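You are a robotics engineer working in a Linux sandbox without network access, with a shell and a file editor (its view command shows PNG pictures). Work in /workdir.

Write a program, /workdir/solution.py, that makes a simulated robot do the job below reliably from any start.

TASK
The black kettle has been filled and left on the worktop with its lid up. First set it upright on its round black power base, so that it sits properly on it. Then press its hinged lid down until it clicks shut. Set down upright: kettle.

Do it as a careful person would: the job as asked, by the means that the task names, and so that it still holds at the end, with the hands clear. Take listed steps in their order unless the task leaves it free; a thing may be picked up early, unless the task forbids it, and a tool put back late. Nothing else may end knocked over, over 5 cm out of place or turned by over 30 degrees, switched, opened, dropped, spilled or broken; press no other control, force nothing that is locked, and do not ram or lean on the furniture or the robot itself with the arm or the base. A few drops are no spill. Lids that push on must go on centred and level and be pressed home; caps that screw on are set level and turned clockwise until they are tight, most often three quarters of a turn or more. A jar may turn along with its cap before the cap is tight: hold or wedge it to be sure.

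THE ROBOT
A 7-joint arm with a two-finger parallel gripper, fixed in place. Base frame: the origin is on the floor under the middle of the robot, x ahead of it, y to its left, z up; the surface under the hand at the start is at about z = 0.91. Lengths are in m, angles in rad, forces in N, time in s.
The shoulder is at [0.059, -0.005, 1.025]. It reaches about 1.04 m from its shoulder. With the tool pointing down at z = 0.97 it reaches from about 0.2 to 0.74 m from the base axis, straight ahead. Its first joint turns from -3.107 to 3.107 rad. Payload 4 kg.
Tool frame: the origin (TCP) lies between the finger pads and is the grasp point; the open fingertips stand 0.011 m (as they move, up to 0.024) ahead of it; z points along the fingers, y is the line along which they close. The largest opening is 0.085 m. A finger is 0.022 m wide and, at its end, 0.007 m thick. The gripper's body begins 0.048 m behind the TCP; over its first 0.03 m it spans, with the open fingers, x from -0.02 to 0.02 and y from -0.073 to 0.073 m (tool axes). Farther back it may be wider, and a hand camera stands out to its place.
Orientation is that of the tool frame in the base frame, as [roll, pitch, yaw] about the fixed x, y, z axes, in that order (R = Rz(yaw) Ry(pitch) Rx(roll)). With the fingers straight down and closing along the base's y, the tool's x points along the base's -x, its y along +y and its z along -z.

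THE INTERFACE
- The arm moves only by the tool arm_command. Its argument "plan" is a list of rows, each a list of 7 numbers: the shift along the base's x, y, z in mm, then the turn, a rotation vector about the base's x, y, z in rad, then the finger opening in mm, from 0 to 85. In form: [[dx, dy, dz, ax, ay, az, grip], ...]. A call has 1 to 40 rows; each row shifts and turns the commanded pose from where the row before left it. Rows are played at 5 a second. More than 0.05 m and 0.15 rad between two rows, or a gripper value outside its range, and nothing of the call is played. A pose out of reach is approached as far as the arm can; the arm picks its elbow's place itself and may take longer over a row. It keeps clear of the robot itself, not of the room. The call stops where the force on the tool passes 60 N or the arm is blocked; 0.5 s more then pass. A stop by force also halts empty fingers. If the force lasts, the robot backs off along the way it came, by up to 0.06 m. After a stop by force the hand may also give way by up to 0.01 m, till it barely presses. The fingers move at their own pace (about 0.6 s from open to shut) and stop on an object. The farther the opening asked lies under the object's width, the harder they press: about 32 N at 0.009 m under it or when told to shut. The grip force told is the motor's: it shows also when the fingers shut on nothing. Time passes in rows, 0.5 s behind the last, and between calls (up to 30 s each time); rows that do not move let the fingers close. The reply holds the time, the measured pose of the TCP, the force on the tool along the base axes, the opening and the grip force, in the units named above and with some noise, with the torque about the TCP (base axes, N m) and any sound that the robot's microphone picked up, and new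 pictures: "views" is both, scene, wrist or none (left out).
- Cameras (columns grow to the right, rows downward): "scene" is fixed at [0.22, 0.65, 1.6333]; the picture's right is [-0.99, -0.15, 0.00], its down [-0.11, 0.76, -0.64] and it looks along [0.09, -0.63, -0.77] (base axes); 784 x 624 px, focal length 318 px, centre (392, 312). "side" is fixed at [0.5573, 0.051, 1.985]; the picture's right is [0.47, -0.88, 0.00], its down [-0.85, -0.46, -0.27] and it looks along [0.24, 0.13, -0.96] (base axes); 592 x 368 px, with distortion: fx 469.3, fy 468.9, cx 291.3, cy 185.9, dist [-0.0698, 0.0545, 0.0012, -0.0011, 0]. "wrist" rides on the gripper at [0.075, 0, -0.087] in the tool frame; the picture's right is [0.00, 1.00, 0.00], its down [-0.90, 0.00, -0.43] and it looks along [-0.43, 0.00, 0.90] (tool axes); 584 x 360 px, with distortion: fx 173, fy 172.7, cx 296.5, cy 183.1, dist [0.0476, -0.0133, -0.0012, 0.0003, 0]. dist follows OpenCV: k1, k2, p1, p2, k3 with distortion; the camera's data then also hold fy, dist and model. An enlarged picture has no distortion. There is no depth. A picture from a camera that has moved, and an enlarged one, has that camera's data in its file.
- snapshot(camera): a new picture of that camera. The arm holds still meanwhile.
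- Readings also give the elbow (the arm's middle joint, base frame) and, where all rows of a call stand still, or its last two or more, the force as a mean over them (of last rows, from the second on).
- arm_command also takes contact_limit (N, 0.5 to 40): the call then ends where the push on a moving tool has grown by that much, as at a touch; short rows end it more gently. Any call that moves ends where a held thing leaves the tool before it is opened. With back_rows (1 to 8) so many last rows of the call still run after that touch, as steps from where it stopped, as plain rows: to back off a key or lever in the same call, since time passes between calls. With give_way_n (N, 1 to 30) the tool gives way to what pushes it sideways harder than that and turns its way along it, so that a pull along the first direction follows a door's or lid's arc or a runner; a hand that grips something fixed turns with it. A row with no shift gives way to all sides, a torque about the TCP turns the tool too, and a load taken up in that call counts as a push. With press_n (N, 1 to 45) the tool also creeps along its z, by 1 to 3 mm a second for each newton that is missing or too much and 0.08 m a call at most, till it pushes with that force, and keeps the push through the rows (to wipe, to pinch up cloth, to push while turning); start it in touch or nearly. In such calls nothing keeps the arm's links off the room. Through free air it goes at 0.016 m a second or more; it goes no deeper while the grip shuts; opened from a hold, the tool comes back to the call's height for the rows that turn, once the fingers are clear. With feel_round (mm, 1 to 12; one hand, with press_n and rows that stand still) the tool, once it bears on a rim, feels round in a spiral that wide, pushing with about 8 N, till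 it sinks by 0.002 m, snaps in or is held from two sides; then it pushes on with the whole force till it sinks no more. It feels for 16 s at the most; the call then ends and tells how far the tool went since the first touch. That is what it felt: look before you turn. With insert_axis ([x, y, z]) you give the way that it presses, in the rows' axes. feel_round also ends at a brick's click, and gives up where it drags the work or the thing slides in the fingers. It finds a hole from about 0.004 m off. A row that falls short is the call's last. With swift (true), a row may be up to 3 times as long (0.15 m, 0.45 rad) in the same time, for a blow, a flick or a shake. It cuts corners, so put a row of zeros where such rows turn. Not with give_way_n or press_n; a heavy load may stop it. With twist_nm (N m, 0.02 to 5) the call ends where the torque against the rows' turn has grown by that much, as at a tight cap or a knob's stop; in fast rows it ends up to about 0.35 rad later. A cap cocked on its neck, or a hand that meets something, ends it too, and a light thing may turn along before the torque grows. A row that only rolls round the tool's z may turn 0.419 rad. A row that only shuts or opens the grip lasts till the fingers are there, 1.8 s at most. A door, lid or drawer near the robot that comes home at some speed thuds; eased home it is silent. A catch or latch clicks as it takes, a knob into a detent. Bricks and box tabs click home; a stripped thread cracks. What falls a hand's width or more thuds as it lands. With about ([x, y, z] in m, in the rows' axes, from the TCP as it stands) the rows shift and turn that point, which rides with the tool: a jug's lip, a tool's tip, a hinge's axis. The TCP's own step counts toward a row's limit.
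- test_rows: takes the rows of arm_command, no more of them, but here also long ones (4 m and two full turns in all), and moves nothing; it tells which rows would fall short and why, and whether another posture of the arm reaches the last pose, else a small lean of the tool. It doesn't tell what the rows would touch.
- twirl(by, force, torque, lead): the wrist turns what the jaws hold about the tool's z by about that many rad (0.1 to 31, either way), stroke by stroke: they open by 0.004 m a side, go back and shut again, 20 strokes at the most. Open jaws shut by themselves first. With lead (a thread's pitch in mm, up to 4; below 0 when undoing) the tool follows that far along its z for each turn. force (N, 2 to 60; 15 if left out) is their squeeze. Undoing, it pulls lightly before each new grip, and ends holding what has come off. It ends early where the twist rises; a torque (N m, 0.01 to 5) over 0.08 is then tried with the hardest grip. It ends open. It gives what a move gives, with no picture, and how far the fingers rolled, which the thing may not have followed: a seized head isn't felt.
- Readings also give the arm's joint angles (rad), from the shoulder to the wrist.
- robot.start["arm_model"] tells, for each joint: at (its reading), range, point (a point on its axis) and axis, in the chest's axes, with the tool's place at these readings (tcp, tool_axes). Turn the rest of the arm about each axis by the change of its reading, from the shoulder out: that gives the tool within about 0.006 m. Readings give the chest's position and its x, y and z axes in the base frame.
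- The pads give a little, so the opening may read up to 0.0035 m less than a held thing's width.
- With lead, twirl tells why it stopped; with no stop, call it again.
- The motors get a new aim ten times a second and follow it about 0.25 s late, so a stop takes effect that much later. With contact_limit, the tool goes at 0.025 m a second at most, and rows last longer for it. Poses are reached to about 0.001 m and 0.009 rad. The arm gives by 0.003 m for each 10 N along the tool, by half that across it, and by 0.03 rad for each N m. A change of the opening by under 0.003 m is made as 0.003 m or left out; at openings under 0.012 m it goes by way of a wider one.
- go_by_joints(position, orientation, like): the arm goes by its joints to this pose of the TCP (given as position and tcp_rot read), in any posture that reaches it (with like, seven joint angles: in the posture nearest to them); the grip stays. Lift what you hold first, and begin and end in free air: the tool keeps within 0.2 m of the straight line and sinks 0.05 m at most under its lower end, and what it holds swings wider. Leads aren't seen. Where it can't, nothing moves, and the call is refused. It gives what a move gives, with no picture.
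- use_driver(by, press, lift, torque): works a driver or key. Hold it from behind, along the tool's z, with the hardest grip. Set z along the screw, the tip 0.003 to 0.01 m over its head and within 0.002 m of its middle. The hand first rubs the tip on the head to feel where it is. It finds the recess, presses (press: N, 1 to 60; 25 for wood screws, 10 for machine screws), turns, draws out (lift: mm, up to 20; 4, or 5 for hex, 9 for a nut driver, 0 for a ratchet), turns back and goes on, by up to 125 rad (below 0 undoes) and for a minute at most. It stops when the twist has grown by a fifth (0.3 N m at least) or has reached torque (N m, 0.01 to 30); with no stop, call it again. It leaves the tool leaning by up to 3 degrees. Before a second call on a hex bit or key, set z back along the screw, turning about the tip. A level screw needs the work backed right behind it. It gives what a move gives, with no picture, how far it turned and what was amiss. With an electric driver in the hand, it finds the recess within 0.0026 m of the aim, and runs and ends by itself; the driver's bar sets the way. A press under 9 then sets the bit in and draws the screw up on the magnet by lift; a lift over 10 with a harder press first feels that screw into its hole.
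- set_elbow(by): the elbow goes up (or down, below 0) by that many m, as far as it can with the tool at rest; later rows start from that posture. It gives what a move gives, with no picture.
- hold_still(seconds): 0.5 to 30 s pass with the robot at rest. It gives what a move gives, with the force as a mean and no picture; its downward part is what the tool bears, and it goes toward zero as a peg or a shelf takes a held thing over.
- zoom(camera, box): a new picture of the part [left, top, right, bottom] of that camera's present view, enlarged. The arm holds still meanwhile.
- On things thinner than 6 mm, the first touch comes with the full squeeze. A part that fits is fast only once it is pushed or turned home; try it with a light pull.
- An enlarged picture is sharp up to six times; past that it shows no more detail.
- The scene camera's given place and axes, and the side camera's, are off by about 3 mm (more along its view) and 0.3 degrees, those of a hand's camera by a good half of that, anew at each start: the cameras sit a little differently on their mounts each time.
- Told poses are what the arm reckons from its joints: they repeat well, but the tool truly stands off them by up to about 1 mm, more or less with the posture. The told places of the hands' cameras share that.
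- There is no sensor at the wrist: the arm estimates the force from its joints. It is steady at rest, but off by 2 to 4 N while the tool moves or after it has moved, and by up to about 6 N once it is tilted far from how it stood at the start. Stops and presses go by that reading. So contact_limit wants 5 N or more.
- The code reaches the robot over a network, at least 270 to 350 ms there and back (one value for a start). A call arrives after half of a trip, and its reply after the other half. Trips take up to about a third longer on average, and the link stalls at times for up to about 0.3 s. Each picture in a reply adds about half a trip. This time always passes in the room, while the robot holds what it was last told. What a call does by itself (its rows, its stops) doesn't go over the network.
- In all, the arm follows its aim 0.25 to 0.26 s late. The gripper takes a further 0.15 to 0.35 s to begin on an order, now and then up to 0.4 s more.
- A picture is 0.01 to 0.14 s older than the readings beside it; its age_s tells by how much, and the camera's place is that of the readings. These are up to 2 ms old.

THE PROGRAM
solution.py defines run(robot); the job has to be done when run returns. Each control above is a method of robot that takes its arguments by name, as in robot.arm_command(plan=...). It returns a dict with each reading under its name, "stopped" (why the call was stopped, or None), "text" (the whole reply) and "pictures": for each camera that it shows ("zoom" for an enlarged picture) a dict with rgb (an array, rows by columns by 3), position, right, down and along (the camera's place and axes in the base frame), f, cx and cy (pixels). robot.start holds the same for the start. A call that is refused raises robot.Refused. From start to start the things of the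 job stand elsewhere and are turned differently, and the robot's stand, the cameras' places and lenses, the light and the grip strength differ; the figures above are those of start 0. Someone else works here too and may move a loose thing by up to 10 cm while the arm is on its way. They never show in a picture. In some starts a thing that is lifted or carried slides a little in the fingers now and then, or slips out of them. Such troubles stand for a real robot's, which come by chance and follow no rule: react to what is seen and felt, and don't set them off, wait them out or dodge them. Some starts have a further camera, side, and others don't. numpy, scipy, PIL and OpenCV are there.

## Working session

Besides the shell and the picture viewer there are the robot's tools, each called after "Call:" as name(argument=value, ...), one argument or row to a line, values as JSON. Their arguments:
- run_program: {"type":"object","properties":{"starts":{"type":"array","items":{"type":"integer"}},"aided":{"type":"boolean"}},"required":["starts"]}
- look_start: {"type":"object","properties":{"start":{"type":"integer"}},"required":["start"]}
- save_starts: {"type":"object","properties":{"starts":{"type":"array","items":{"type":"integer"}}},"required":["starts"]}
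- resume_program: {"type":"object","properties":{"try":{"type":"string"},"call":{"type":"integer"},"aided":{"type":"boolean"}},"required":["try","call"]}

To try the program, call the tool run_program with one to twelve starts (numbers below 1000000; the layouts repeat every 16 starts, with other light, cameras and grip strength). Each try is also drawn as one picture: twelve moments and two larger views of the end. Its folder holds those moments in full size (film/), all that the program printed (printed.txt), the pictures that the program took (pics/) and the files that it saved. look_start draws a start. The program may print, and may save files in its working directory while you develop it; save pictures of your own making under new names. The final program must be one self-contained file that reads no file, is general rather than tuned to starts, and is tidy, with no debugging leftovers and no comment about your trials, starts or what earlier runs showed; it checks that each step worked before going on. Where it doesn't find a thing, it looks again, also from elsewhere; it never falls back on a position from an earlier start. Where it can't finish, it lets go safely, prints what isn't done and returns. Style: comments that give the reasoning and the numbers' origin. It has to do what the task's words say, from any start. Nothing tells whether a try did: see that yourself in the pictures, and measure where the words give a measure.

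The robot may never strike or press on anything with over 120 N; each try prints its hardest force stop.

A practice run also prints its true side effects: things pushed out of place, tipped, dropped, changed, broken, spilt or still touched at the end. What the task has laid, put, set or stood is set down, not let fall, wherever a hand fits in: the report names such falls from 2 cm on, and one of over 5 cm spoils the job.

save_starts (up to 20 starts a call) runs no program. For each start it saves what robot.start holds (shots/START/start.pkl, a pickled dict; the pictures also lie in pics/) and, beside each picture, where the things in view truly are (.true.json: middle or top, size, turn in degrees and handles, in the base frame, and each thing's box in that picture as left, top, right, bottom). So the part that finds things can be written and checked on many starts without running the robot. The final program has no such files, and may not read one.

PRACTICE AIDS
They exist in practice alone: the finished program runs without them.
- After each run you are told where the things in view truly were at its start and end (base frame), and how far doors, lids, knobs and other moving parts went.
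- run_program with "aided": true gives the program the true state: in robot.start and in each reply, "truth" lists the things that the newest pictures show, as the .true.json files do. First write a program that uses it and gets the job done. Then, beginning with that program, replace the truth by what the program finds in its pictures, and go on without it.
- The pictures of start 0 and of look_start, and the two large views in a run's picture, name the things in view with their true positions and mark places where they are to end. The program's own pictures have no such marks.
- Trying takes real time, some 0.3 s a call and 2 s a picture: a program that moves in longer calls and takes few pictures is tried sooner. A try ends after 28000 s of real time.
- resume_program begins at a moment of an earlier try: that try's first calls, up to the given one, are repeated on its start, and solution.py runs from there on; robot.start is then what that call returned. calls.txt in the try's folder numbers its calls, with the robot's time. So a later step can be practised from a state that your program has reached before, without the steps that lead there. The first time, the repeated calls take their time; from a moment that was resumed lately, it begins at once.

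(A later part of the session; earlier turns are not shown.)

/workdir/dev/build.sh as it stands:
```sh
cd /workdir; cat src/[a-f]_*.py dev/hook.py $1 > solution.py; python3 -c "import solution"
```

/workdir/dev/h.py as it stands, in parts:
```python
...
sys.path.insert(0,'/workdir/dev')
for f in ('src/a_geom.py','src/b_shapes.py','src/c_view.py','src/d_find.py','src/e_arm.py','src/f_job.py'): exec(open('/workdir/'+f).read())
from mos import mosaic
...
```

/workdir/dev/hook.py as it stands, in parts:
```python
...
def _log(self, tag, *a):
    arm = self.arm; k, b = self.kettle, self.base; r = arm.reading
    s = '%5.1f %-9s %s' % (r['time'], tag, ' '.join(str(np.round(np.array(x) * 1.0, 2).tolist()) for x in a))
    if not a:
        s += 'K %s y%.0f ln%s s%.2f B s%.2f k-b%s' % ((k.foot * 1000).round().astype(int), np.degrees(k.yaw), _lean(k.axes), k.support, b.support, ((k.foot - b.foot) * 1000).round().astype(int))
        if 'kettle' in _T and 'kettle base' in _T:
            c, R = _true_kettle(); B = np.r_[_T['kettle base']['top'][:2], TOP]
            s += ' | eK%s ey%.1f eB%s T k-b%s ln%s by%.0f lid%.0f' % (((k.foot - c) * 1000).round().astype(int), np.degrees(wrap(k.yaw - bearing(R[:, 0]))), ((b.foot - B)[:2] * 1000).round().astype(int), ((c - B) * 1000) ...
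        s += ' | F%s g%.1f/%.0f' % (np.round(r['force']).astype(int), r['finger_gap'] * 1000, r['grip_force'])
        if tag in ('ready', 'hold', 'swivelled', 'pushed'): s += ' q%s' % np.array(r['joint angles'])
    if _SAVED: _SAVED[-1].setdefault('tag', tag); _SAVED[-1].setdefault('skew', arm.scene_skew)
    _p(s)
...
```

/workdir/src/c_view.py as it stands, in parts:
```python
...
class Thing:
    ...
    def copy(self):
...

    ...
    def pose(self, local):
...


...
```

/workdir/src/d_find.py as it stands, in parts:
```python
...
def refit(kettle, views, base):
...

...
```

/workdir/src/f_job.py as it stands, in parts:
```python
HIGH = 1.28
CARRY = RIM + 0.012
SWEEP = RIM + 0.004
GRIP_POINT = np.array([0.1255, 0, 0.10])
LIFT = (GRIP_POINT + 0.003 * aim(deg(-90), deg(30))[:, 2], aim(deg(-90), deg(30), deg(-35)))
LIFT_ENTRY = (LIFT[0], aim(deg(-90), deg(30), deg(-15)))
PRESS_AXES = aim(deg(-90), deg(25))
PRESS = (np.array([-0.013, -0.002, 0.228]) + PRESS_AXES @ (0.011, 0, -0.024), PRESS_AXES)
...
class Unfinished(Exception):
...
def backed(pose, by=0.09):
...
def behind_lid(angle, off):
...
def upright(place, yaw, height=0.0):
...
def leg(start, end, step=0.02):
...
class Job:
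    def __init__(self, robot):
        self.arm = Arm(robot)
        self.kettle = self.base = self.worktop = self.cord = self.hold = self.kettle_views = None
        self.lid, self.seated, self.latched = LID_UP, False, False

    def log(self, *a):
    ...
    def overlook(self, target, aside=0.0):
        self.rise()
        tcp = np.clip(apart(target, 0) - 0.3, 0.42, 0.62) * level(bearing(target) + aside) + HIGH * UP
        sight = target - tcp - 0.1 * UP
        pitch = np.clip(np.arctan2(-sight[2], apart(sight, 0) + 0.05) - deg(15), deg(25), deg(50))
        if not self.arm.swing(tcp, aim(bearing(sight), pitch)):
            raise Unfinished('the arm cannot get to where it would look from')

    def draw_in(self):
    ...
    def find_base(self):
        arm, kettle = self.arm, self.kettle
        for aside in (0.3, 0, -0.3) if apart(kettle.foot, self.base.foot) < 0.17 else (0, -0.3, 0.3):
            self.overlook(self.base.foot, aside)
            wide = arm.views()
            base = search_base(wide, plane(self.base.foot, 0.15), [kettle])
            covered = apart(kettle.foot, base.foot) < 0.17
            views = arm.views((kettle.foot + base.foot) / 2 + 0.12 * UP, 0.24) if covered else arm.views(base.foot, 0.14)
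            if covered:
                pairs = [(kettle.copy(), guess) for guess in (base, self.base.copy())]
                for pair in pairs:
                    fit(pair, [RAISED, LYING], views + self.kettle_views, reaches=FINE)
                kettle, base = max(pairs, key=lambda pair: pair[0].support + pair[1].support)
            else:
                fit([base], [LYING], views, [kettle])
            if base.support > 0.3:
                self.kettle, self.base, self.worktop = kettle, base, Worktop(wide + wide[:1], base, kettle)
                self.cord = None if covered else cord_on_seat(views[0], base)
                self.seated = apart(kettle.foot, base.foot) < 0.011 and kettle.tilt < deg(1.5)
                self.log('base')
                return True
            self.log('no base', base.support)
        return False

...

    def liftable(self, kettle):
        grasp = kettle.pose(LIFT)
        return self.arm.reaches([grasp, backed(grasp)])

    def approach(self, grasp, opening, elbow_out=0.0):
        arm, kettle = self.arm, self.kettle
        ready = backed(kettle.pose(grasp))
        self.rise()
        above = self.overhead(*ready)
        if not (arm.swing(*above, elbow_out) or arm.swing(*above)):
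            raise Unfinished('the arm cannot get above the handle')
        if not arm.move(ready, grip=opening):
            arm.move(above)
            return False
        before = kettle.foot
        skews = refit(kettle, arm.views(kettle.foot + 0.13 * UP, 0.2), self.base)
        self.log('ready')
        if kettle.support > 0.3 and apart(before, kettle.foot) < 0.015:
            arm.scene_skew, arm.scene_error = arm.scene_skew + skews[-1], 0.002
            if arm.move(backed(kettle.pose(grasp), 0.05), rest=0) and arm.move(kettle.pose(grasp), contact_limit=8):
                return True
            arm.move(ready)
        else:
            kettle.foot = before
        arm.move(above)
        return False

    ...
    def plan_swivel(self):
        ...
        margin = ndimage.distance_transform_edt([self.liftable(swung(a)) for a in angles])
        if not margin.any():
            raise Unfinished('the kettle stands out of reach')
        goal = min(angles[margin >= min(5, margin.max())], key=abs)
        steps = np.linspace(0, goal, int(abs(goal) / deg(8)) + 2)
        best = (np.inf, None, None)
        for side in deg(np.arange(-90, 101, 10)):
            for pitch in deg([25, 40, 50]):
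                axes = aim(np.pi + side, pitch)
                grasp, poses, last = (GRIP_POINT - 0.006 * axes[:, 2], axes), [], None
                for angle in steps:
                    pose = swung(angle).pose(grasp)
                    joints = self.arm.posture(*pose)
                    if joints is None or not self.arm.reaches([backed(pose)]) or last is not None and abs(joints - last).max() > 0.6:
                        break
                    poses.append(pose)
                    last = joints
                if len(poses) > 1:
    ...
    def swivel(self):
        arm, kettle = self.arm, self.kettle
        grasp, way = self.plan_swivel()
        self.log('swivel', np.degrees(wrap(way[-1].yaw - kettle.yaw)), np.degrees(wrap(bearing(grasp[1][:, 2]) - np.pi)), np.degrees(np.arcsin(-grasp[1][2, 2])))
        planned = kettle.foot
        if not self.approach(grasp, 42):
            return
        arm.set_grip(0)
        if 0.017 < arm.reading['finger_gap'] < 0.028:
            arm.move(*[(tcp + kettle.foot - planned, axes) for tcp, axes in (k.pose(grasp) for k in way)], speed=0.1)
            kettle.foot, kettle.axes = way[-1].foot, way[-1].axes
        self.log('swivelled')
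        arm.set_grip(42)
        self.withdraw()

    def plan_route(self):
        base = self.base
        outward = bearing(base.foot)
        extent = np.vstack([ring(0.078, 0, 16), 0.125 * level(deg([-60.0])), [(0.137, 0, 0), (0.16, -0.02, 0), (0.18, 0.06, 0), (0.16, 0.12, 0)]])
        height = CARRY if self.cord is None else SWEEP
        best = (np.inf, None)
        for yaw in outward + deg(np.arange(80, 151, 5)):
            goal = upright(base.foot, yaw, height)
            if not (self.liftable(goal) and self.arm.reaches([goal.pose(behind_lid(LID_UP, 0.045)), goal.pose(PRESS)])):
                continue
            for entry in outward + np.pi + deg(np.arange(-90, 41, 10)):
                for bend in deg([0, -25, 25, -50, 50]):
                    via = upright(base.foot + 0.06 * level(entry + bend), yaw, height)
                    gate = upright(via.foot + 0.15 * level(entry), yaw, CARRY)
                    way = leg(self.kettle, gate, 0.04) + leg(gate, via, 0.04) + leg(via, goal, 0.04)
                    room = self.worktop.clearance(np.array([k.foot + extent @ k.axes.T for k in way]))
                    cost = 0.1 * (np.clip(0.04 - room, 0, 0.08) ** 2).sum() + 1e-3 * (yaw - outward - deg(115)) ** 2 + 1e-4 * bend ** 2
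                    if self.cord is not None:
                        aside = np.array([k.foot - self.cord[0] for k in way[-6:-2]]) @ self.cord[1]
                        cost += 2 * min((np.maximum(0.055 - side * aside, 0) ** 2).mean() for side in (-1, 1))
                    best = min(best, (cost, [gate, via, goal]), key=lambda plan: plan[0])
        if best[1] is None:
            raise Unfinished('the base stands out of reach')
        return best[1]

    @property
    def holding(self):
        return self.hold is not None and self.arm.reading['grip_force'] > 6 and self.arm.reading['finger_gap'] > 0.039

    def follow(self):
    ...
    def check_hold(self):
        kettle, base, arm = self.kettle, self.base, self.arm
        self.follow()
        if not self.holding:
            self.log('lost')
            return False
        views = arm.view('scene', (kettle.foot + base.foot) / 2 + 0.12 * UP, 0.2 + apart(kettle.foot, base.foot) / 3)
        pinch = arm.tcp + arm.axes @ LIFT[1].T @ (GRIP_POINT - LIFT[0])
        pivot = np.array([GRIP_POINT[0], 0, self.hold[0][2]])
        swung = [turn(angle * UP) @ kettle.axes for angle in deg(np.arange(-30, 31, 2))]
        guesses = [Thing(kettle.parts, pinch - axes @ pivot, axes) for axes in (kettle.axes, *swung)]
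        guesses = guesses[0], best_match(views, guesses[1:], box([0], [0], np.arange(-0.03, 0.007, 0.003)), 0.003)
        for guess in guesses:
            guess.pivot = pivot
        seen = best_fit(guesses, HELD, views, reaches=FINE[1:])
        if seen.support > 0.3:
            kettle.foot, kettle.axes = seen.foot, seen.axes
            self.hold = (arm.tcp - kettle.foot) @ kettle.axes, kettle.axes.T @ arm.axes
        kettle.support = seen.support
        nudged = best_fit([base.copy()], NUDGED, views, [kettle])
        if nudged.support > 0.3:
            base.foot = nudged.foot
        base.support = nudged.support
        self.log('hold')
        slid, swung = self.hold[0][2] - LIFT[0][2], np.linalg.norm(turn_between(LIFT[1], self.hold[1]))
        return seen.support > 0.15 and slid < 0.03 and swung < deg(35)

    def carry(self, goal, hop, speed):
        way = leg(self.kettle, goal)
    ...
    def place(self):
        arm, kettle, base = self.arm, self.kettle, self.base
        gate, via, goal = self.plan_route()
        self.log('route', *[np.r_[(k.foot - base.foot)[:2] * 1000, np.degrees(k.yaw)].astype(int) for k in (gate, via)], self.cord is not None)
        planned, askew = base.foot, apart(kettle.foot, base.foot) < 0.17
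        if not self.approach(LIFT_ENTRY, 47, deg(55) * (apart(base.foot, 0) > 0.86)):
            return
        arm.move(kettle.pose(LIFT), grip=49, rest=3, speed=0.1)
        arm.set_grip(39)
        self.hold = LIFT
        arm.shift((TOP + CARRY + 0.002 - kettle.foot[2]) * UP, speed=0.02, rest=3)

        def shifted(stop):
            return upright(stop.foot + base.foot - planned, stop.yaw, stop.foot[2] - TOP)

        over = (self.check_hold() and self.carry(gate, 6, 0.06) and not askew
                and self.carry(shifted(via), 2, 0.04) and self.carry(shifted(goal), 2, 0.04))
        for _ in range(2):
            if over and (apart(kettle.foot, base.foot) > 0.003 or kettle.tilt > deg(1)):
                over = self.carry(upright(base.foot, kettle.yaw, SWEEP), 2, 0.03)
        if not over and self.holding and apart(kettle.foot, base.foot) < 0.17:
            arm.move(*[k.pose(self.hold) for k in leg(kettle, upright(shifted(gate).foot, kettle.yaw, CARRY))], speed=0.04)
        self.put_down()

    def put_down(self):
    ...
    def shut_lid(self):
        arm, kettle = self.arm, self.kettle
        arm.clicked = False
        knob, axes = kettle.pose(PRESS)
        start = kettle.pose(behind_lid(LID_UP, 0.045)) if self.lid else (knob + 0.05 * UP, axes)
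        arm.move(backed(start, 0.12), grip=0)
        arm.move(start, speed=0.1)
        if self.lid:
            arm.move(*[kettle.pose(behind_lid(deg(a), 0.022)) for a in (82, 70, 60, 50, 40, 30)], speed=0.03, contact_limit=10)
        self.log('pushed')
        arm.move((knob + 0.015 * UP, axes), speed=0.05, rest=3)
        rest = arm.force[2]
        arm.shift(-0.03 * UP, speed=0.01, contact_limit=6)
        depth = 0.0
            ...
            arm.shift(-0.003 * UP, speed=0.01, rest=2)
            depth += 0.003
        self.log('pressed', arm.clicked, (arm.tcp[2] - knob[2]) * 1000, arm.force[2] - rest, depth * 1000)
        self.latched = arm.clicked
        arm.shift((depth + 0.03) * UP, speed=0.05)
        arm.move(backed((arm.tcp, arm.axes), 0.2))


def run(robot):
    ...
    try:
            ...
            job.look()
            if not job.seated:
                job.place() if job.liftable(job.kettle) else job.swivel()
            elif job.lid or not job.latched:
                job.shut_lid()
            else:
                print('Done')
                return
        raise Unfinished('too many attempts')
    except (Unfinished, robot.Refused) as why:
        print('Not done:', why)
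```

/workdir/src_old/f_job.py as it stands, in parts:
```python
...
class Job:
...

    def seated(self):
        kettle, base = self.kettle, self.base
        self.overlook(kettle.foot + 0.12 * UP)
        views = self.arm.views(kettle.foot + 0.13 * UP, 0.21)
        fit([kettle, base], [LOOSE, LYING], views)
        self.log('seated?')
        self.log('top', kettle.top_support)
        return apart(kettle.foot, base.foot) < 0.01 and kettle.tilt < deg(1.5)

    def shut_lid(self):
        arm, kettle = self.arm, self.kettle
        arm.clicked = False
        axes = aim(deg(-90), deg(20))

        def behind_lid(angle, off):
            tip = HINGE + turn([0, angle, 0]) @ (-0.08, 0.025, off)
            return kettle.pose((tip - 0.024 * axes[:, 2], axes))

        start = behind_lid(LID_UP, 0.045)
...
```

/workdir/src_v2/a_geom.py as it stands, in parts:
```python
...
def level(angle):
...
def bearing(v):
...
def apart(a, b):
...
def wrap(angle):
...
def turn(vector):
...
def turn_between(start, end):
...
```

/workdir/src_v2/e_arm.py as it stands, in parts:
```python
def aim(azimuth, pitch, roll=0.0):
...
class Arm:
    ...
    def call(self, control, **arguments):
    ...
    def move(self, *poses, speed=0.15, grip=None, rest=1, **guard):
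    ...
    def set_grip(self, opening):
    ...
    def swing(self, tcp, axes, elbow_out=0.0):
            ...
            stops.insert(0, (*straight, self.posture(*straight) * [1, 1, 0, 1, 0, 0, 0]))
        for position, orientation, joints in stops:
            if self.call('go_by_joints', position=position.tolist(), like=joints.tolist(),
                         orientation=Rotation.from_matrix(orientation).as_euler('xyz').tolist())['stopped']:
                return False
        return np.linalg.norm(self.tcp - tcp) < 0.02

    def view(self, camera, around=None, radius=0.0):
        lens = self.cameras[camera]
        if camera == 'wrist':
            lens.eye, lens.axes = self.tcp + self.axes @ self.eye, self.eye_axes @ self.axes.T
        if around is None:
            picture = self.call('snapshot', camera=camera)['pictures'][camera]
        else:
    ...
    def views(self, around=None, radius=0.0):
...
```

```bash
cd /workdir && ls runs | tr '\n' ' '; python3 dev/p1.py 026_start2 027_start13 2>&1 | tail -5
```

```text
002_start0 002_start4 002_start9 004_start8 005_start4 006_start8 007_start4 008_start24 009_start5 010_start4 011_start4 012_start14 013_start0 013_start1 013_start11 013_start13 013_start2 013_start5 013_start6 013_start7 014_start10 014_start12 014_start14 014_start15 014_start3 014_start4 014_start8 014_start9 015_start3 016_start13 016_start14 017_start10 017_start3 017_start8 018_start3 019_start13 019_start14 019_start2 020_start13 020_start14 020_start2 021_start13 022_start13 023_start13 023_start2 023_start7 024_start13 025_start14 026_start13 027_start13 028_start13 029_start13 030_start16 030_start17 030_start20 030_start21 030_start22 030_start25 031_start25 032_start25 033_start25 Traceback (most recent call last):
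  File "/workdir/dev/p1.py", line 20, in <module>
    D=load(run); n=int(run.split('start')[1]); job=Job(FR(n%16))
  File "<string>", line 28, in load
IndexError: list index out of range
```

```bash
cd /workdir && python3 dev/p1.py 023_start2 023_start13 020_start14 030_start16 2>&1 | tail -5; grep -h route runs/019*/printed.txt runs/020*/printed.txt runs/023*/printed.txt runs/025*/printed.txt | cut -c1-150; diff src_v2/f_job.py src/f_job.py | head -80
```

```text
023_start2 [[-52, 199, 126], [3, 59, 126], [0, 0, 126]] True 0.3s
023_start13 [[-129, 160, 101], [-21, 56, 101], [0, 0, 101]] True 0.2s
020_start14 [[-70, 197, 129], [-20, 56, 129], [0, 0, 129]] True 0.3s
030_start16 [[-163, 132, 115], [-46, 37, 115], [0, 0, 115]] True 0.3s
 24.3 route     [-102, 166, 140] [-31, 95, 145] [31, 31, 145] [0, 0, 125]
 20.6 route     [-102, 166, 140] [-31, 95, 145] [31, 31, 145] [0, 0, 125]
 24.5 route     [-116.0, 152.0, 105.0] [-45.0, 81.0, 105.0] [-3.0, 38.0, 105.0] [17.0, 17.0, 105.0] [0.0, 0.0, 105.0]
 20.7 route     [-116.0, 152.0, 135.0] [-45.0, 81.0, 135.0] [-3.0, 38.0, 135.0] [17.0, 17.0, 135.0] [0.0, 0.0, 119.0]
 22.0 route     [-116.0, 152.0, 105.0] [-45.0, 81.0, 105.0] [-3.0, 38.0, 105.0] [17.0, 17.0, 105.0] [0.0, 0.0, 105.0]
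 24.9 route     [-129.0, 160.0, 96.0] [-21.0, 55.0, 96.0] 1.0
 22.3 route     [-52.0, 199.0, 126.0] [3.0, 59.0, 126.0] 1.0
 88.3 route     [-52.0, 199.0, 121.0] [3.0, 59.0, 121.0] 1.0
 60.6 route     [-137.0, 136.0, 116.0] [-59.0, 8.0, 116.0] 0.0
151.1 route     [-176.0, 81.0, 116.0] [-58.0, -11.0, 116.0] 0.0
219.3 route     [-184.0, 100.0, 121.0] [-52.0, 28.0, 121.0] 1.0
305.0 route     [-175.0, 81.0, 116.0] [-58.0, -11.0, 116.0] 0.0
374.0 route     [-184.0, 100.0, 121.0] [-52.0, 28.0, 121.0] 1.0
43c43
<         self.kettle = self.base = self.worktop = self.cord = self.hold = None
---
>         self.kettle = self.base = self.worktop = self.cord = self.hold = self.kettle_views = None
97c97
<                 kettle = search_kettle(views, plane(np.r_[middle[:2], TOP], 0.15), lid, self.base)
---
>                 kettle = search_kettle(views, plane(np.r_[middle[:2], TOP], 0.15), lid, self.base, self.kettle)
102c102
<                 self.kettle, self.lid = kettle, lid
---
>                 self.kettle, self.lid, self.kettle_views = kettle, lid, views
109c109
<         for aside in (0, -0.3, 0.3):
---
>         for aside in (0.3, 0, -0.3) if apart(kettle.foot, self.base.foot) < 0.17 else (0, -0.3, 0.3):
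113a114
>             views = arm.views((kettle.foot + base.foot) / 2 + 0.12 * UP, 0.24) if covered else arm.views(base.foot, 0.14)
115c116,119
<                 fit([kettle, base], [LOOSE, LYING], arm.views((kettle.foot + base.foot) / 2 + 0.12 * UP, 0.24))
---
>                 pairs = [(kettle.copy(), guess) for guess in (base, self.base.copy())]
>                 for pair in pairs:
>                     fit(pair, [RAISED, LYING], views + self.kettle_views, reaches=FINE)
>                 kettle, base = max(pairs, key=lambda pair: pair[0].support + pair[1].support)
117d120
<                 views = arm.views(base.foot, 0.14)
120c123
<                 self.base, self.worktop = base, Worktop(wide + wide[:1], base, kettle)
---
>                 self.kettle, self.base, self.worktop = kettle, base, Worktop(wide + wide[:1], base, kettle)
149c152
<         skews = fit([kettle], [STANDING if kettle.tilt < 0.001 else LOOSE], arm.views(kettle.foot + 0.13 * UP, 0.2))
---
>         skews = refit(kettle, arm.views(kettle.foot + 0.13 * UP, 0.2), self.base)
256d258
<         arm.view('wrist', kettle.foot, 1.0)
264,265c266
<             fit([guess], [HELD], views, reaches=(0.006, 0.005, 0.004, 0.003, 0.003))
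<         seen = max(guesses, key=lambda guess: guess.support)
---
>         seen = best_fit(guesses, HELD, views, reaches=FINE[1:])
270,271c271
<         nudged = Thing(base.parts, base.foot, base.axes)
<         fit([nudged], [NUDGED], views, [kettle])
---
>         nudged = best_fit([base.copy()], NUDGED, views, [kettle])
350c350
<         for _ in range(6):
---
>         for _ in range(12):
```

View /workdir/m.png

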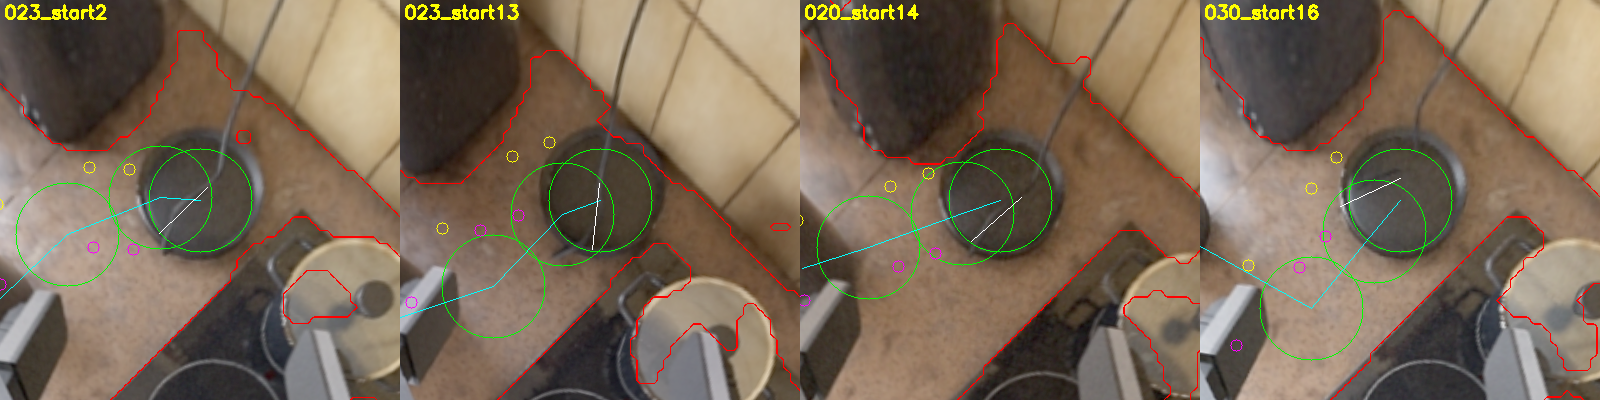

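```bash
cd /workdir && cp -r src src_v3 && python3 - <<'E'
def sub(path, pairs):
    s=open(path).read()
    for a,b in pairs:
        assert s.count(a)==1,(a,s.count(a))
        s=s.replace(a,b)
    open(path,'w').write(s)

sub('src/e_arm.py',[("""        for position, orientation, joints in stops:
            if self.call('go_by_joints', position=position.tolist(), like=joints.tolist(),
                         orientation=Rotation.from_matrix(orientation).as_euler('xyz').tolist())['stopped']:
                return False
        return np.linalg.norm(self.tcp - tcp) < 0.02
""","""        for position, orientation, joints in stops:
            try:
                if self.call('go_by_joints', position=position.tolist(), like=joints.tolist(),
                             orientation=Rotation.from_matrix(orientation).as_euler('xyz').tolist())['stopped']:
                    return False
            except self.robot.Refused:
                continue
        return self.at(tcp, axes)

    def at(self, tcp, axes):
        return np.linalg.norm(self.tcp - tcp) < 0.02 and np.linalg.norm(turn_between(self.axes, axes)) < 0.1
""")])

sub('src/f_job.py',[
("""        self.lid, self.seated, self.latched = LID_UP, False, False
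""","""        self.lid, self.placings, self.presses = LID_UP, 0, 0
"""),
("""        tcp = np.clip(apart(target, 0) - 0.3, 0.42, 0.62) * level(bearing(target) + aside) + HIGH * UP
        sight = target - tcp - 0.1 * UP
        pitch = np.clip(np.arctan2(-sight[2], apart(sight, 0) + 0.05) - deg(15), deg(25), deg(50))
        if not self.arm.swing(tcp, aim(bearing(sight), pitch)):
            raise Unfinished('the arm cannot get to where it would look from')
""","""        poses = []
        for farther in (0, 0.06):
            tcp = (np.clip(apart(target, 0) - 0.3, 0.42, 0.62) + farther) * level(bearing(target) + aside) + HIGH * UP
            sight = target - tcp - 0.1 * UP
            pitch = np.clip(np.arctan2(-sight[2], apart(sight, 0) + 0.05) - deg(15), deg(25), deg(50))
            poses.append((tcp, aim(bearing(sight), pitch)))
        if not (any(self.arm.swing(*pose) for pose in poses) or self.arm.move(poses[0])):
            raise Unfinished('the arm cannot get to where it would look from')
"""),
("""                self.kettle, self.lid, self.kettle_views = kettle, lid, views
""","""                self.kettle, self.lid, self.kettle_views = kettle, lid, views
                self.arm.clicked &= not lid
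"""),
("""                self.seated = apart(kettle.foot, base.foot) < 0.011 and kettle.tilt < deg(1.5)
""",""),
("""    def liftable(self, kettle):
""","""    def seated(self):
        lean = 6 if self.placings > 1 else 1.5 if self.lid else 2.8
        return apart(self.kettle.foot, self.base.foot) < 0.011 and self.kettle.tilt < deg(lean)

    def still_there(self):
        arm, kettle = self.arm, self.kettle
        seen = kettle.copy()
        skews = refit(seen, arm.views(kettle.foot + 0.13 * UP, 0.2), self.base)
        if seen.support < 0.3 or apart(seen.foot, kettle.foot) > 0.015:
            self.log('moved', seen.support, (seen.foot - kettle.foot) * 1000)
            return False
        kettle.foot, kettle.axes, kettle.support = seen.foot, seen.axes, seen.support
        arm.scene_skew, arm.scene_error = arm.scene_skew + skews[-1], 0.002
        self.log('ready')
        return True

    def liftable(self, kettle):
"""),
("""        if not (arm.swing(*above, elbow_out) or arm.swing(*above)):
            raise Unfinished('the arm cannot get above the handle')
        if not arm.move(ready, grip=opening):
            arm.move(above)
            return False
        before = kettle.foot
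        skews = refit(kettle, arm.views(kettle.foot + 0.13 * UP, 0.2), self.base)
        self.log('ready')
        if kettle.support > 0.3 and apart(before, kettle.foot) < 0.015:
            arm.scene_skew, arm.scene_error = arm.scene_skew + skews[-1], 0.002
            if arm.move(backed(kettle.pose(grasp), 0.05), rest=0) and arm.move(kettle.pose(grasp), contact_limit=8):
                return True
            arm.move(ready)
        else:
            kettle.foot = before
        arm.move(above)
""","""        if not (arm.swing(*above, elbow_out) or arm.swing(*above) or arm.move(above) and arm.at(*above)):
            raise Unfinished('the arm cannot get above the handle')
        if arm.move(ready, grip=opening) and self.still_there():
            if arm.move(backed(kettle.pose(grasp), 0.05), rest=0) and arm.move(kettle.pose(grasp), contact_limit=8):
                return True
            arm.move(ready)
        arm.move(above)
"""),
("""                axes = aim(np.pi + side, pitch)
""","""                axes = turn([0, -BAR_LEAN, 0]) @ aim(np.pi + side, pitch)
"""),
("""GRIP_POINT = np.array([0.1255, 0, 0.10])
""","""GRIP_POINT = np.array([0.1255, 0, 0.10])
BAR_LEAN = deg(1.4)
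"""),
("""        arm.set_grip(0)
        if 0.017 < arm.reading['finger_gap'] < 0.028:
""","""        arm.set_grip(15)
        if 0.018 < arm.reading['finger_gap'] < 0.028:
"""),
("""            for entry in outward + np.pi + deg(np.arange(-90, 41, 10)):
                for bend in deg([0, -25, 25, -50, 50]):
                    via = upright(base.foot + 0.06 * level(entry + bend), yaw, height)
                    gate = upright(via.foot + 0.15 * level(entry), yaw, CARRY)
""","""            for entry in outward + np.pi + deg(np.arange(-90, 41, 10)):
                for bend in deg([0, -25, 25, -50, 50]):
                    via = upright(base.foot + 0.06 * level(entry + bend), yaw, height)
                    gate = upright(via.foot + 0.15 * level(entry), yaw, CARRY)
"""),
("""            raise Unfinished('the base stands out of reach')
        return best[1]
""","""            raise Unfinished('the base stands out of reach')
        gate, via, goal = best[1]
        if self.cord is None:
            return gate, via, goal
        side = np.sign(wrap(bearing(via.foot - base.foot) - outward))
        return gate, via, upright(base.foot + 0.024 * level(outward + side * deg(57)), goal.yaw, height), goal
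"""),
("""        base.support = nudged.support
        self.log('hold')
        slid, swung = self.hold[0][2] - LIFT[0][2], np.linalg.norm(turn_between(LIFT[1], self.hold[1]))
        return seen.support > 0.15 and slid < 0.03 and swung < deg(35)
""","""        base.support = nudged.support
        self.base_gone = nudged.support < 0.2 and nudged.seen > 25
        self.log('hold')
        slid, swung = self.hold[0][2] - LIFT[0][2], np.linalg.norm(turn_between(LIFT[1], self.hold[1]))
        return seen.support > 0.15 and slid < 0.03 and swung < deg(35) and not self.base_gone
"""),
("""        gate, via, goal = self.plan_route()
        self.log('route', *[np.r_[(k.foot - base.foot)[:2] * 1000, np.degrees(k.yaw)].astype(int) for k in (gate, via)], self.cord is not None)
""","""        gate, *inward = self.plan_route()
        self.log('route', *[np.r_[(k.foot - base.foot)[:2] * 1000, np.degrees(k.yaw)].astype(int) for k in (gate, *inward[:-1])], self.cord is not None)
"""),
("""        self.hold = LIFT
""","""        self.hold, self.base_gone, picked = LIFT, False, upright(kettle.foot, kettle.yaw, CARRY)
"""),
("""                and self.carry(shifted(via), 2, 0.04) and self.carry(shifted(goal), 2, 0.04))
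        for _ in range(2):
            if over and (apart(kettle.foot, base.foot) > 0.003 or kettle.tilt > deg(1)):
                over = self.carry(upright(base.foot, kettle.yaw, SWEEP), 2, 0.03)
        if not over and self.holding and apart(kettle.foot, base.foot) < 0.17:
            arm.move(*[k.pose(self.hold) for k in leg(kettle, upright(shifted(gate).foot, kettle.yaw, CARRY))], speed=0.04)
        self.put_down()
""","""                and all(self.carry(shifted(stop), 2, 0.04) for stop in inward))
        near = 0.003 if self.cord is None else 0.006
        for _ in range(2):
            if over and (apart(kettle.foot, base.foot) > near or kettle.tilt > deg(1)):
                over = self.carry(upright(base.foot, kettle.yaw, SWEEP), 2, 0.03)
        self.placings += over
        if not over and self.holding:
            back = [upright(shifted(gate).foot, kettle.yaw, CARRY)] * bool(apart(kettle.foot, base.foot) < 0.17)
            for stop in back + [picked] * bool(self.base_gone and not askew):
                arm.move(*[k.pose(self.hold) for k in leg(kettle, stop)], speed=0.04)
                self.follow()
        self.put_down()
"""),
("""        arm.clicked = False
        knob, axes = kettle.pose(PRESS)
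        start = kettle.pose(behind_lid(LID_UP, 0.045)) if self.lid else (knob + 0.05 * UP, axes)
        arm.move(backed(start, 0.12), grip=0)
        arm.move(start, speed=0.1)
""","""        if self.presses == 3:
            raise Unfinished('the lid does not click shut')
        start = behind_lid(LID_UP, 0.045) if self.lid else (PRESS[0] + 0.05 * UP, PRESS[1])
        if not (arm.move(backed(kettle.pose(start), 0.12), grip=0) and self.still_there()):
            return
        self.presses += 1
        knob, axes = kettle.pose(PRESS)
        arm.move(kettle.pose(start), speed=0.1)
"""),
("""        self.latched = arm.clicked
""",""),
("""            if not job.seated:
                job.place() if job.liftable(job.kettle) else job.swivel()
            elif job.lid or not job.latched:
                job.shut_lid()
            else:
                print('Done')
                return
""","""            if not job.seated():
                job.place() if job.liftable(job.kettle) else job.swivel()
            elif job.lid or not job.arm.clicked:
                job.shut_lid()
            else:
                print('Done; lean %.1f' % np.degrees(job.kettle.tilt))
                return
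"""),
("""        print('Not done:', why)""","""        if job.hold is not None:
            job.put_down()
        print('Not done:', why)"""),
])
E
sed -i "s/s += ' | F%s g%.1f\/%.0f'/s += ' n%d' % getattr(b, 'seen', 0) * (tag == 'hold') + ' | F%s g%.1f\/%.0f'/" dev/hook.py
sed -i "s/        base.support = nudged.support/        base.support, base.seen = nudged.support, nudged.seen/" src/f_job.py
sh dev/build.sh; grep -n "n%d" solution.py
```

```text
924:        s += ' n%d' % getattr(b, 'seen', 0) * (tag == 'hold') + ' | F%s g%.1f/%.0f' % (np.round(r['force']).astype(int), r['finger_gap'] * 1000, r['grip_force'])
```

Call:
run_program(
  starts=[21,27,28,31],
  aided=true,
)

```text
start 21: the program ran to its end; ended at 161 s after 79 calls; force stops 0; side effects: none; picture: runs/034_start21/film.png
truly, at the start (base frame, m): kettle middle [0.519, -0.42, 1.008], turned 92.0 degrees; kettle base top [0.489, -0.777, 0.927], turned -165.0 degrees; kettle lid middle [0.518, -0.398, 1.166], turned to 81.9 degrees (shut 0.0, open 82.0)
truly, at the end (base frame, m): kettle middle [0.507, -0.754, 1.024], turned 58.0 degrees; kettle base top [0.489, -0.777, 0.927], turned -165.0 degrees; kettle lid middle [0.492, -0.778, 1.125], turned to -0.0 degrees (shut 0.0, open 82.0)
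truly, parts that move: kettle lid turns from 0 (shut) to 82 (open) degrees: 81.9 at the start, -0 to 82 on the way, -0 at the end; hob power key slides from 0 (shut) to 2 (open) mm: -0 at the start, -0 to -0 on the way, -0 at the end; hob minus key slides from 0 (shut) to 2 (open) mm: -0 at the start, -0 to -0 on the way, -0 at the end; hob plus key slides from 0 (shut) to 2 (open) mm: -0 at the start, -0 to -0 on the way, -0 at the end; kettle switch turns from 0 (shut) to 14 (open) degrees: -0 at the start, -0 to -0 on the way, 0 at the end; grease filter flap turns from 0 (shut) to 70 (open) degrees: 0.4 at the start, 0.4 to 0.4 on the way, 0.4 at the end; kettle socket switch turns from 0 (shut) to 16 (open) degrees: 16 at the start, 16 to 16 on the way, 16 at the end; dryer water tank slides from 0 (shut) to 260 (open) mm: 0 at the start, 0 to 0 on the way, 0 at the end
Done; lean 0.4

start 27: the program ran to its end; ended at 156 s after 72 calls; force stops 0; side effects: none; picture: runs/034_start27/film.png
truly, at the start (base frame, m): kettle middle [0.672, 0.208, 1.008], turned -167.0 degrees; kettle base top [0.824, -0.093, 0.927], turned -1.0 degrees; kettle lid middle [0.651, 0.202, 1.166], turned to 81.9 degrees (shut 0.0, open 82.0); hob power key middle [0.367, -0.063, 0.916], slid to -0.0 (shut 0.0, open 0.002); hob minus key middle [0.339, -0.091, 0.916], slid to -0.0 (shut 0.0, open 0.002); kettle switch middle [0.627, 0.296, 0.932], turned to -0.0 degrees (shut 0.0, open 14.0); hob plus key middle [0.31, -0.12, 0.916], slid to -0.0 (shut 0.0, open 0.002); pan lid middle [0.438, -0.269, 1.021], turned -135.0 degrees; hob one zone key middle [0.268, -0.162, 0.916], slid to -0.0 (shut 0.0, open 0.002); dryer dial middle [0.371, -0.043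, 0.762], turned to 0.0 degrees (shut 0.0, open 300.0); dryer water tank middle [0.671, 0.095, 0.762], slid to 0.0 (shut 0.0, open 0.26); saucepan middle [0.422, -0.322, 0.967], turned -107.0 degrees; hob two zone key middle [0.24, -0.19, 0.916], slid to -0.0 (shut 0.0, open 0.002); kettle base middle [0.824, -0.093, 0.921], turned -1.0 degrees
truly, at the end (base frame, m): kettle middle [0.805, -0.066, 1.024], turned 119.0 degrees; kettle base top [0.825, -0.093, 0.927], turned -3.0 degrees; kettle lid middle [0.818, -0.091, 1.125], turned to -0.0 degrees (shut 0.0, open 82.0)
truly, parts that move: kettle lid turns from 0 (shut) to 82 (open) degrees: 81.9 at the start, -0 to 82 on the way, -0 at the end; hob power key slides from 0 (shut) to 2 (open) mm: -0 at the start, -0 to -0 on the way, -0 at the end; hob minus key slides from 0 (shut) to 2 (open) mm: -0 at the start, -0 to -0 on the way, -0 at the end; kettle switch turns from 0 (shut) to 14 (open) degrees: -0 at the start, -0 to -0 on the way, 0 at the end; hob plus key slides from 0 (shut) to 2 (open) mm: -0 at the start, -0 to -0 on the way, -0 at the end; hob one zone key slides from 0 (shut) to 2 (open) mm: -0 at the start, -0 to -0 on the way, -0 at the end; dryer dial turns from 0 (shut) to 300 (open) degrees: 0 at the start, 0 to 0 on the way, 0 at the end; dryer water tank slides from 0 (shut) to 260 (open) mm: 0 at the start, 0 to 0 on the way, 0 at the end
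Done; lean 0.8

start 28: the program ran to its end; ended at 202 s after 94 calls; force stops 0; side effects: none; picture: runs/034_start28/film.png
truly, at the start (base frame, m): kettle middle [0.636, 0.203, 1.008], turned -51.0 degrees; kettle base top [0.769, -0.042, 0.927], turned -97.0 degrees; kettle lid middle [0.65, 0.187, 1.166], turned to 81.9 degrees (shut 0.0, open 82.0); kettle switch middle [0.576, 0.124, 0.932], turned to -0.0 degrees (shut 0.0, open 14.0); hob power key middle [0.332, -0.028, 0.916], slid to -0.0 (shut 0.0, open 0.002); hob minus key middle [0.303, -0.056, 0.916], slid to -0.0 (shut 0.0, open 0.002); hob plus key middle [0.275, -0.084, 0.916], slid to -0.0 (shut 0.0, open 0.002); pan lid middle [0.403, -0.233, 1.021], turned -135.0 degrees; kettle base middle [0.769, -0.042, 0.921], turned -97.0 degrees; dryer water tank middle [0.636, 0.131, 0.762], slid to 0.0 (shut 0.0, open 0.26); hob one zone key middle [0.233, -0.127, 0.916], slid to -0.0 (shut 0.0, open 0.002); saucepan middle [0.387, -0.287, 0.967], turned -107.0 degrees; dryer dial middle [0.336, -0.008, 0.762], turned to 0.0 degrees (shut 0.0, open 300.0); pan lid middle [0.608, -0.29, 1.031], turned -135.0 degrees; hob two zone key middle [0.204, -0.155, 0.916], slid to -0.0 (shut 0.0, open 0.002); stew pan middle [0.608, -0.29, 0.964], turned -135.0 degrees
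truly, at the end (base frame, m): kettle middle [0.758, -0.015, 1.024], turned 110.0 degrees; kettle base top [0.769, -0.042, 0.927], turned -97.0 degrees; kettle lid middle [0.767, -0.041, 1.125], turned to -0.0 degrees (shut 0.0, open 82.0); hob power key middle [0.332, -0.028, 0.916], slid to -0.0 (shut 0.0, open 0.002); hob minus key middle [0.303, -0.056, 0.916], slid to -0.0 (shut 0.0, open 0.002); pan lid middle [0.403, -0.233, 1.021], turned -135.0 degrees
truly, parts that move: kettle lid turns from 0 (shut) to 82 (open) degrees: 81.9 at the start, -0 to 82 on the way, -0 at the end; kettle switch turns from 0 (shut) to 14 (open) degrees: -0 at the start, -0 to -0 on the way, 0 at the end; hob power key slides from 0 (shut) to 2 (open) mm: -0 at the start, -0 to -0 on the way, -0 at the end; hob minus key slides from 0 (shut) to 2 (open) mm: -0 at the start, -0 to -0 on the way, -0 at the end; hob plus key slides from 0 (shut) to 2 (open) mm: -0 at the start, -0 to -0 on the way, -0 at the end; dryer water tank slides from 0 (shut) to 260 (open) mm: 0 at the start, 0 to 0 on the way, 0 at the end; hob one zone key slides from 0 (shut) to 2 (open) mm: -0 at the start, -0 to -0 on the way, -0 at the end; dryer dial turns from 0 (shut) to 300 (open) degrees: 0 at the start, 0 to 0 on the way, 0 at the end
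Done; lean 0.7

start 31: the program ran to its end; ended at 192 s after 93 calls; force stops 0; side effects: none; picture: runs/034_start31/film.png
truly, at the start (base frame, m): kettle middle [0.704, 0.152, 1.008], turned 31.0 degrees; kettle base top [0.814, -0.121, 0.927], turned -173.0 degrees; kettle lid middle [0.723, 0.164, 1.166], turned to 81.9 degrees (shut 0.0, open 82.0); hob power key middle [0.332, -0.028, 0.916], slid to -0.0 (shut 0.0, open 0.002); hob minus key middle [0.303, -0.056, 0.916], slid to -0.0 (shut 0.0, open 0.002); hob plus key middle [0.275, -0.084, 0.916], slid to -0.0 (shut 0.0, open 0.002); pan lid middle [0.403, -0.233, 1.021], turned -135.0 degrees; hob one zone key middle [0.233, -0.127, 0.916], slid to -0.0 (shut 0.0, open 0.002); hob two zone key middle [0.204, -0.155, 0.916], slid to -0.0 (shut 0.0, open 0.002); saucepan middle [0.387, -0.287, 0.967], turned -107.0 degrees; hob three zone key middle [0.176, -0.183, 0.916], slid to -0.0 (shut 0.0, open 0.002); dryer dial middle [0.336, -0.008, 0.762], turned to 0.0 degrees (shut 0.0, open 300.0); hob four zone key middle [0.148, -0.211, 0.916], slid to -0.0 (shut 0.0, open 0.002); pan lid middle [0.608, -0.29, 1.031], turned -135.0 degrees; stew pan middle [0.608, -0.29, 0.964], turned -135.0 degrees
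truly, at the end (base frame, m): kettle middle [0.809, -0.091, 1.024], turned 107.0 degrees; kettle base top [0.814, -0.121, 0.927], turned -173.0 degrees; kettle lid middle [0.816, -0.118, 1.125], turned to -0.0 degrees (shut 0.0, open 82.0); pan lid middle [0.403, -0.233, 1.021], turned -135.0 degrees
truly, parts that move: kettle lid turns from 0 (shut) to 82 (open) degrees: 81.9 at the start, -0 to 82 on the way, -0 at the end; hob power key slides from 0 (shut) to 2 (open) mm: -0 at the start, -0 to -0 on the way, -0 at the end; hob minus key slides from 0 (shut) to 2 (open) mm: -0 at the start, -0 to -0 on the way, -0 at the end; hob plus key slides from 0 (shut) to 2 (open) mm: -0 at the start, -0 to -0 on the way, -0 at the end; hob one zone key slides from 0 (shut) to 2 (open) mm: -0 at the start, -0 to -0 on the way, -0 at the end; hob two zone key slides from 0 (shut) to 2 (open) mm: -0 at the start, -0 to -0 on the way, -0 at the end; hob three zone key slides from 0 (shut) to 2 (open) mm: -0 at the start, -0 to -0 on the way, -0 at the end; dryer dial turns from 0 (shut) to 300 (open) degrees: 0 at the start, 0 to 0 on the way, 0 at the end
Done; lean 0.8
```

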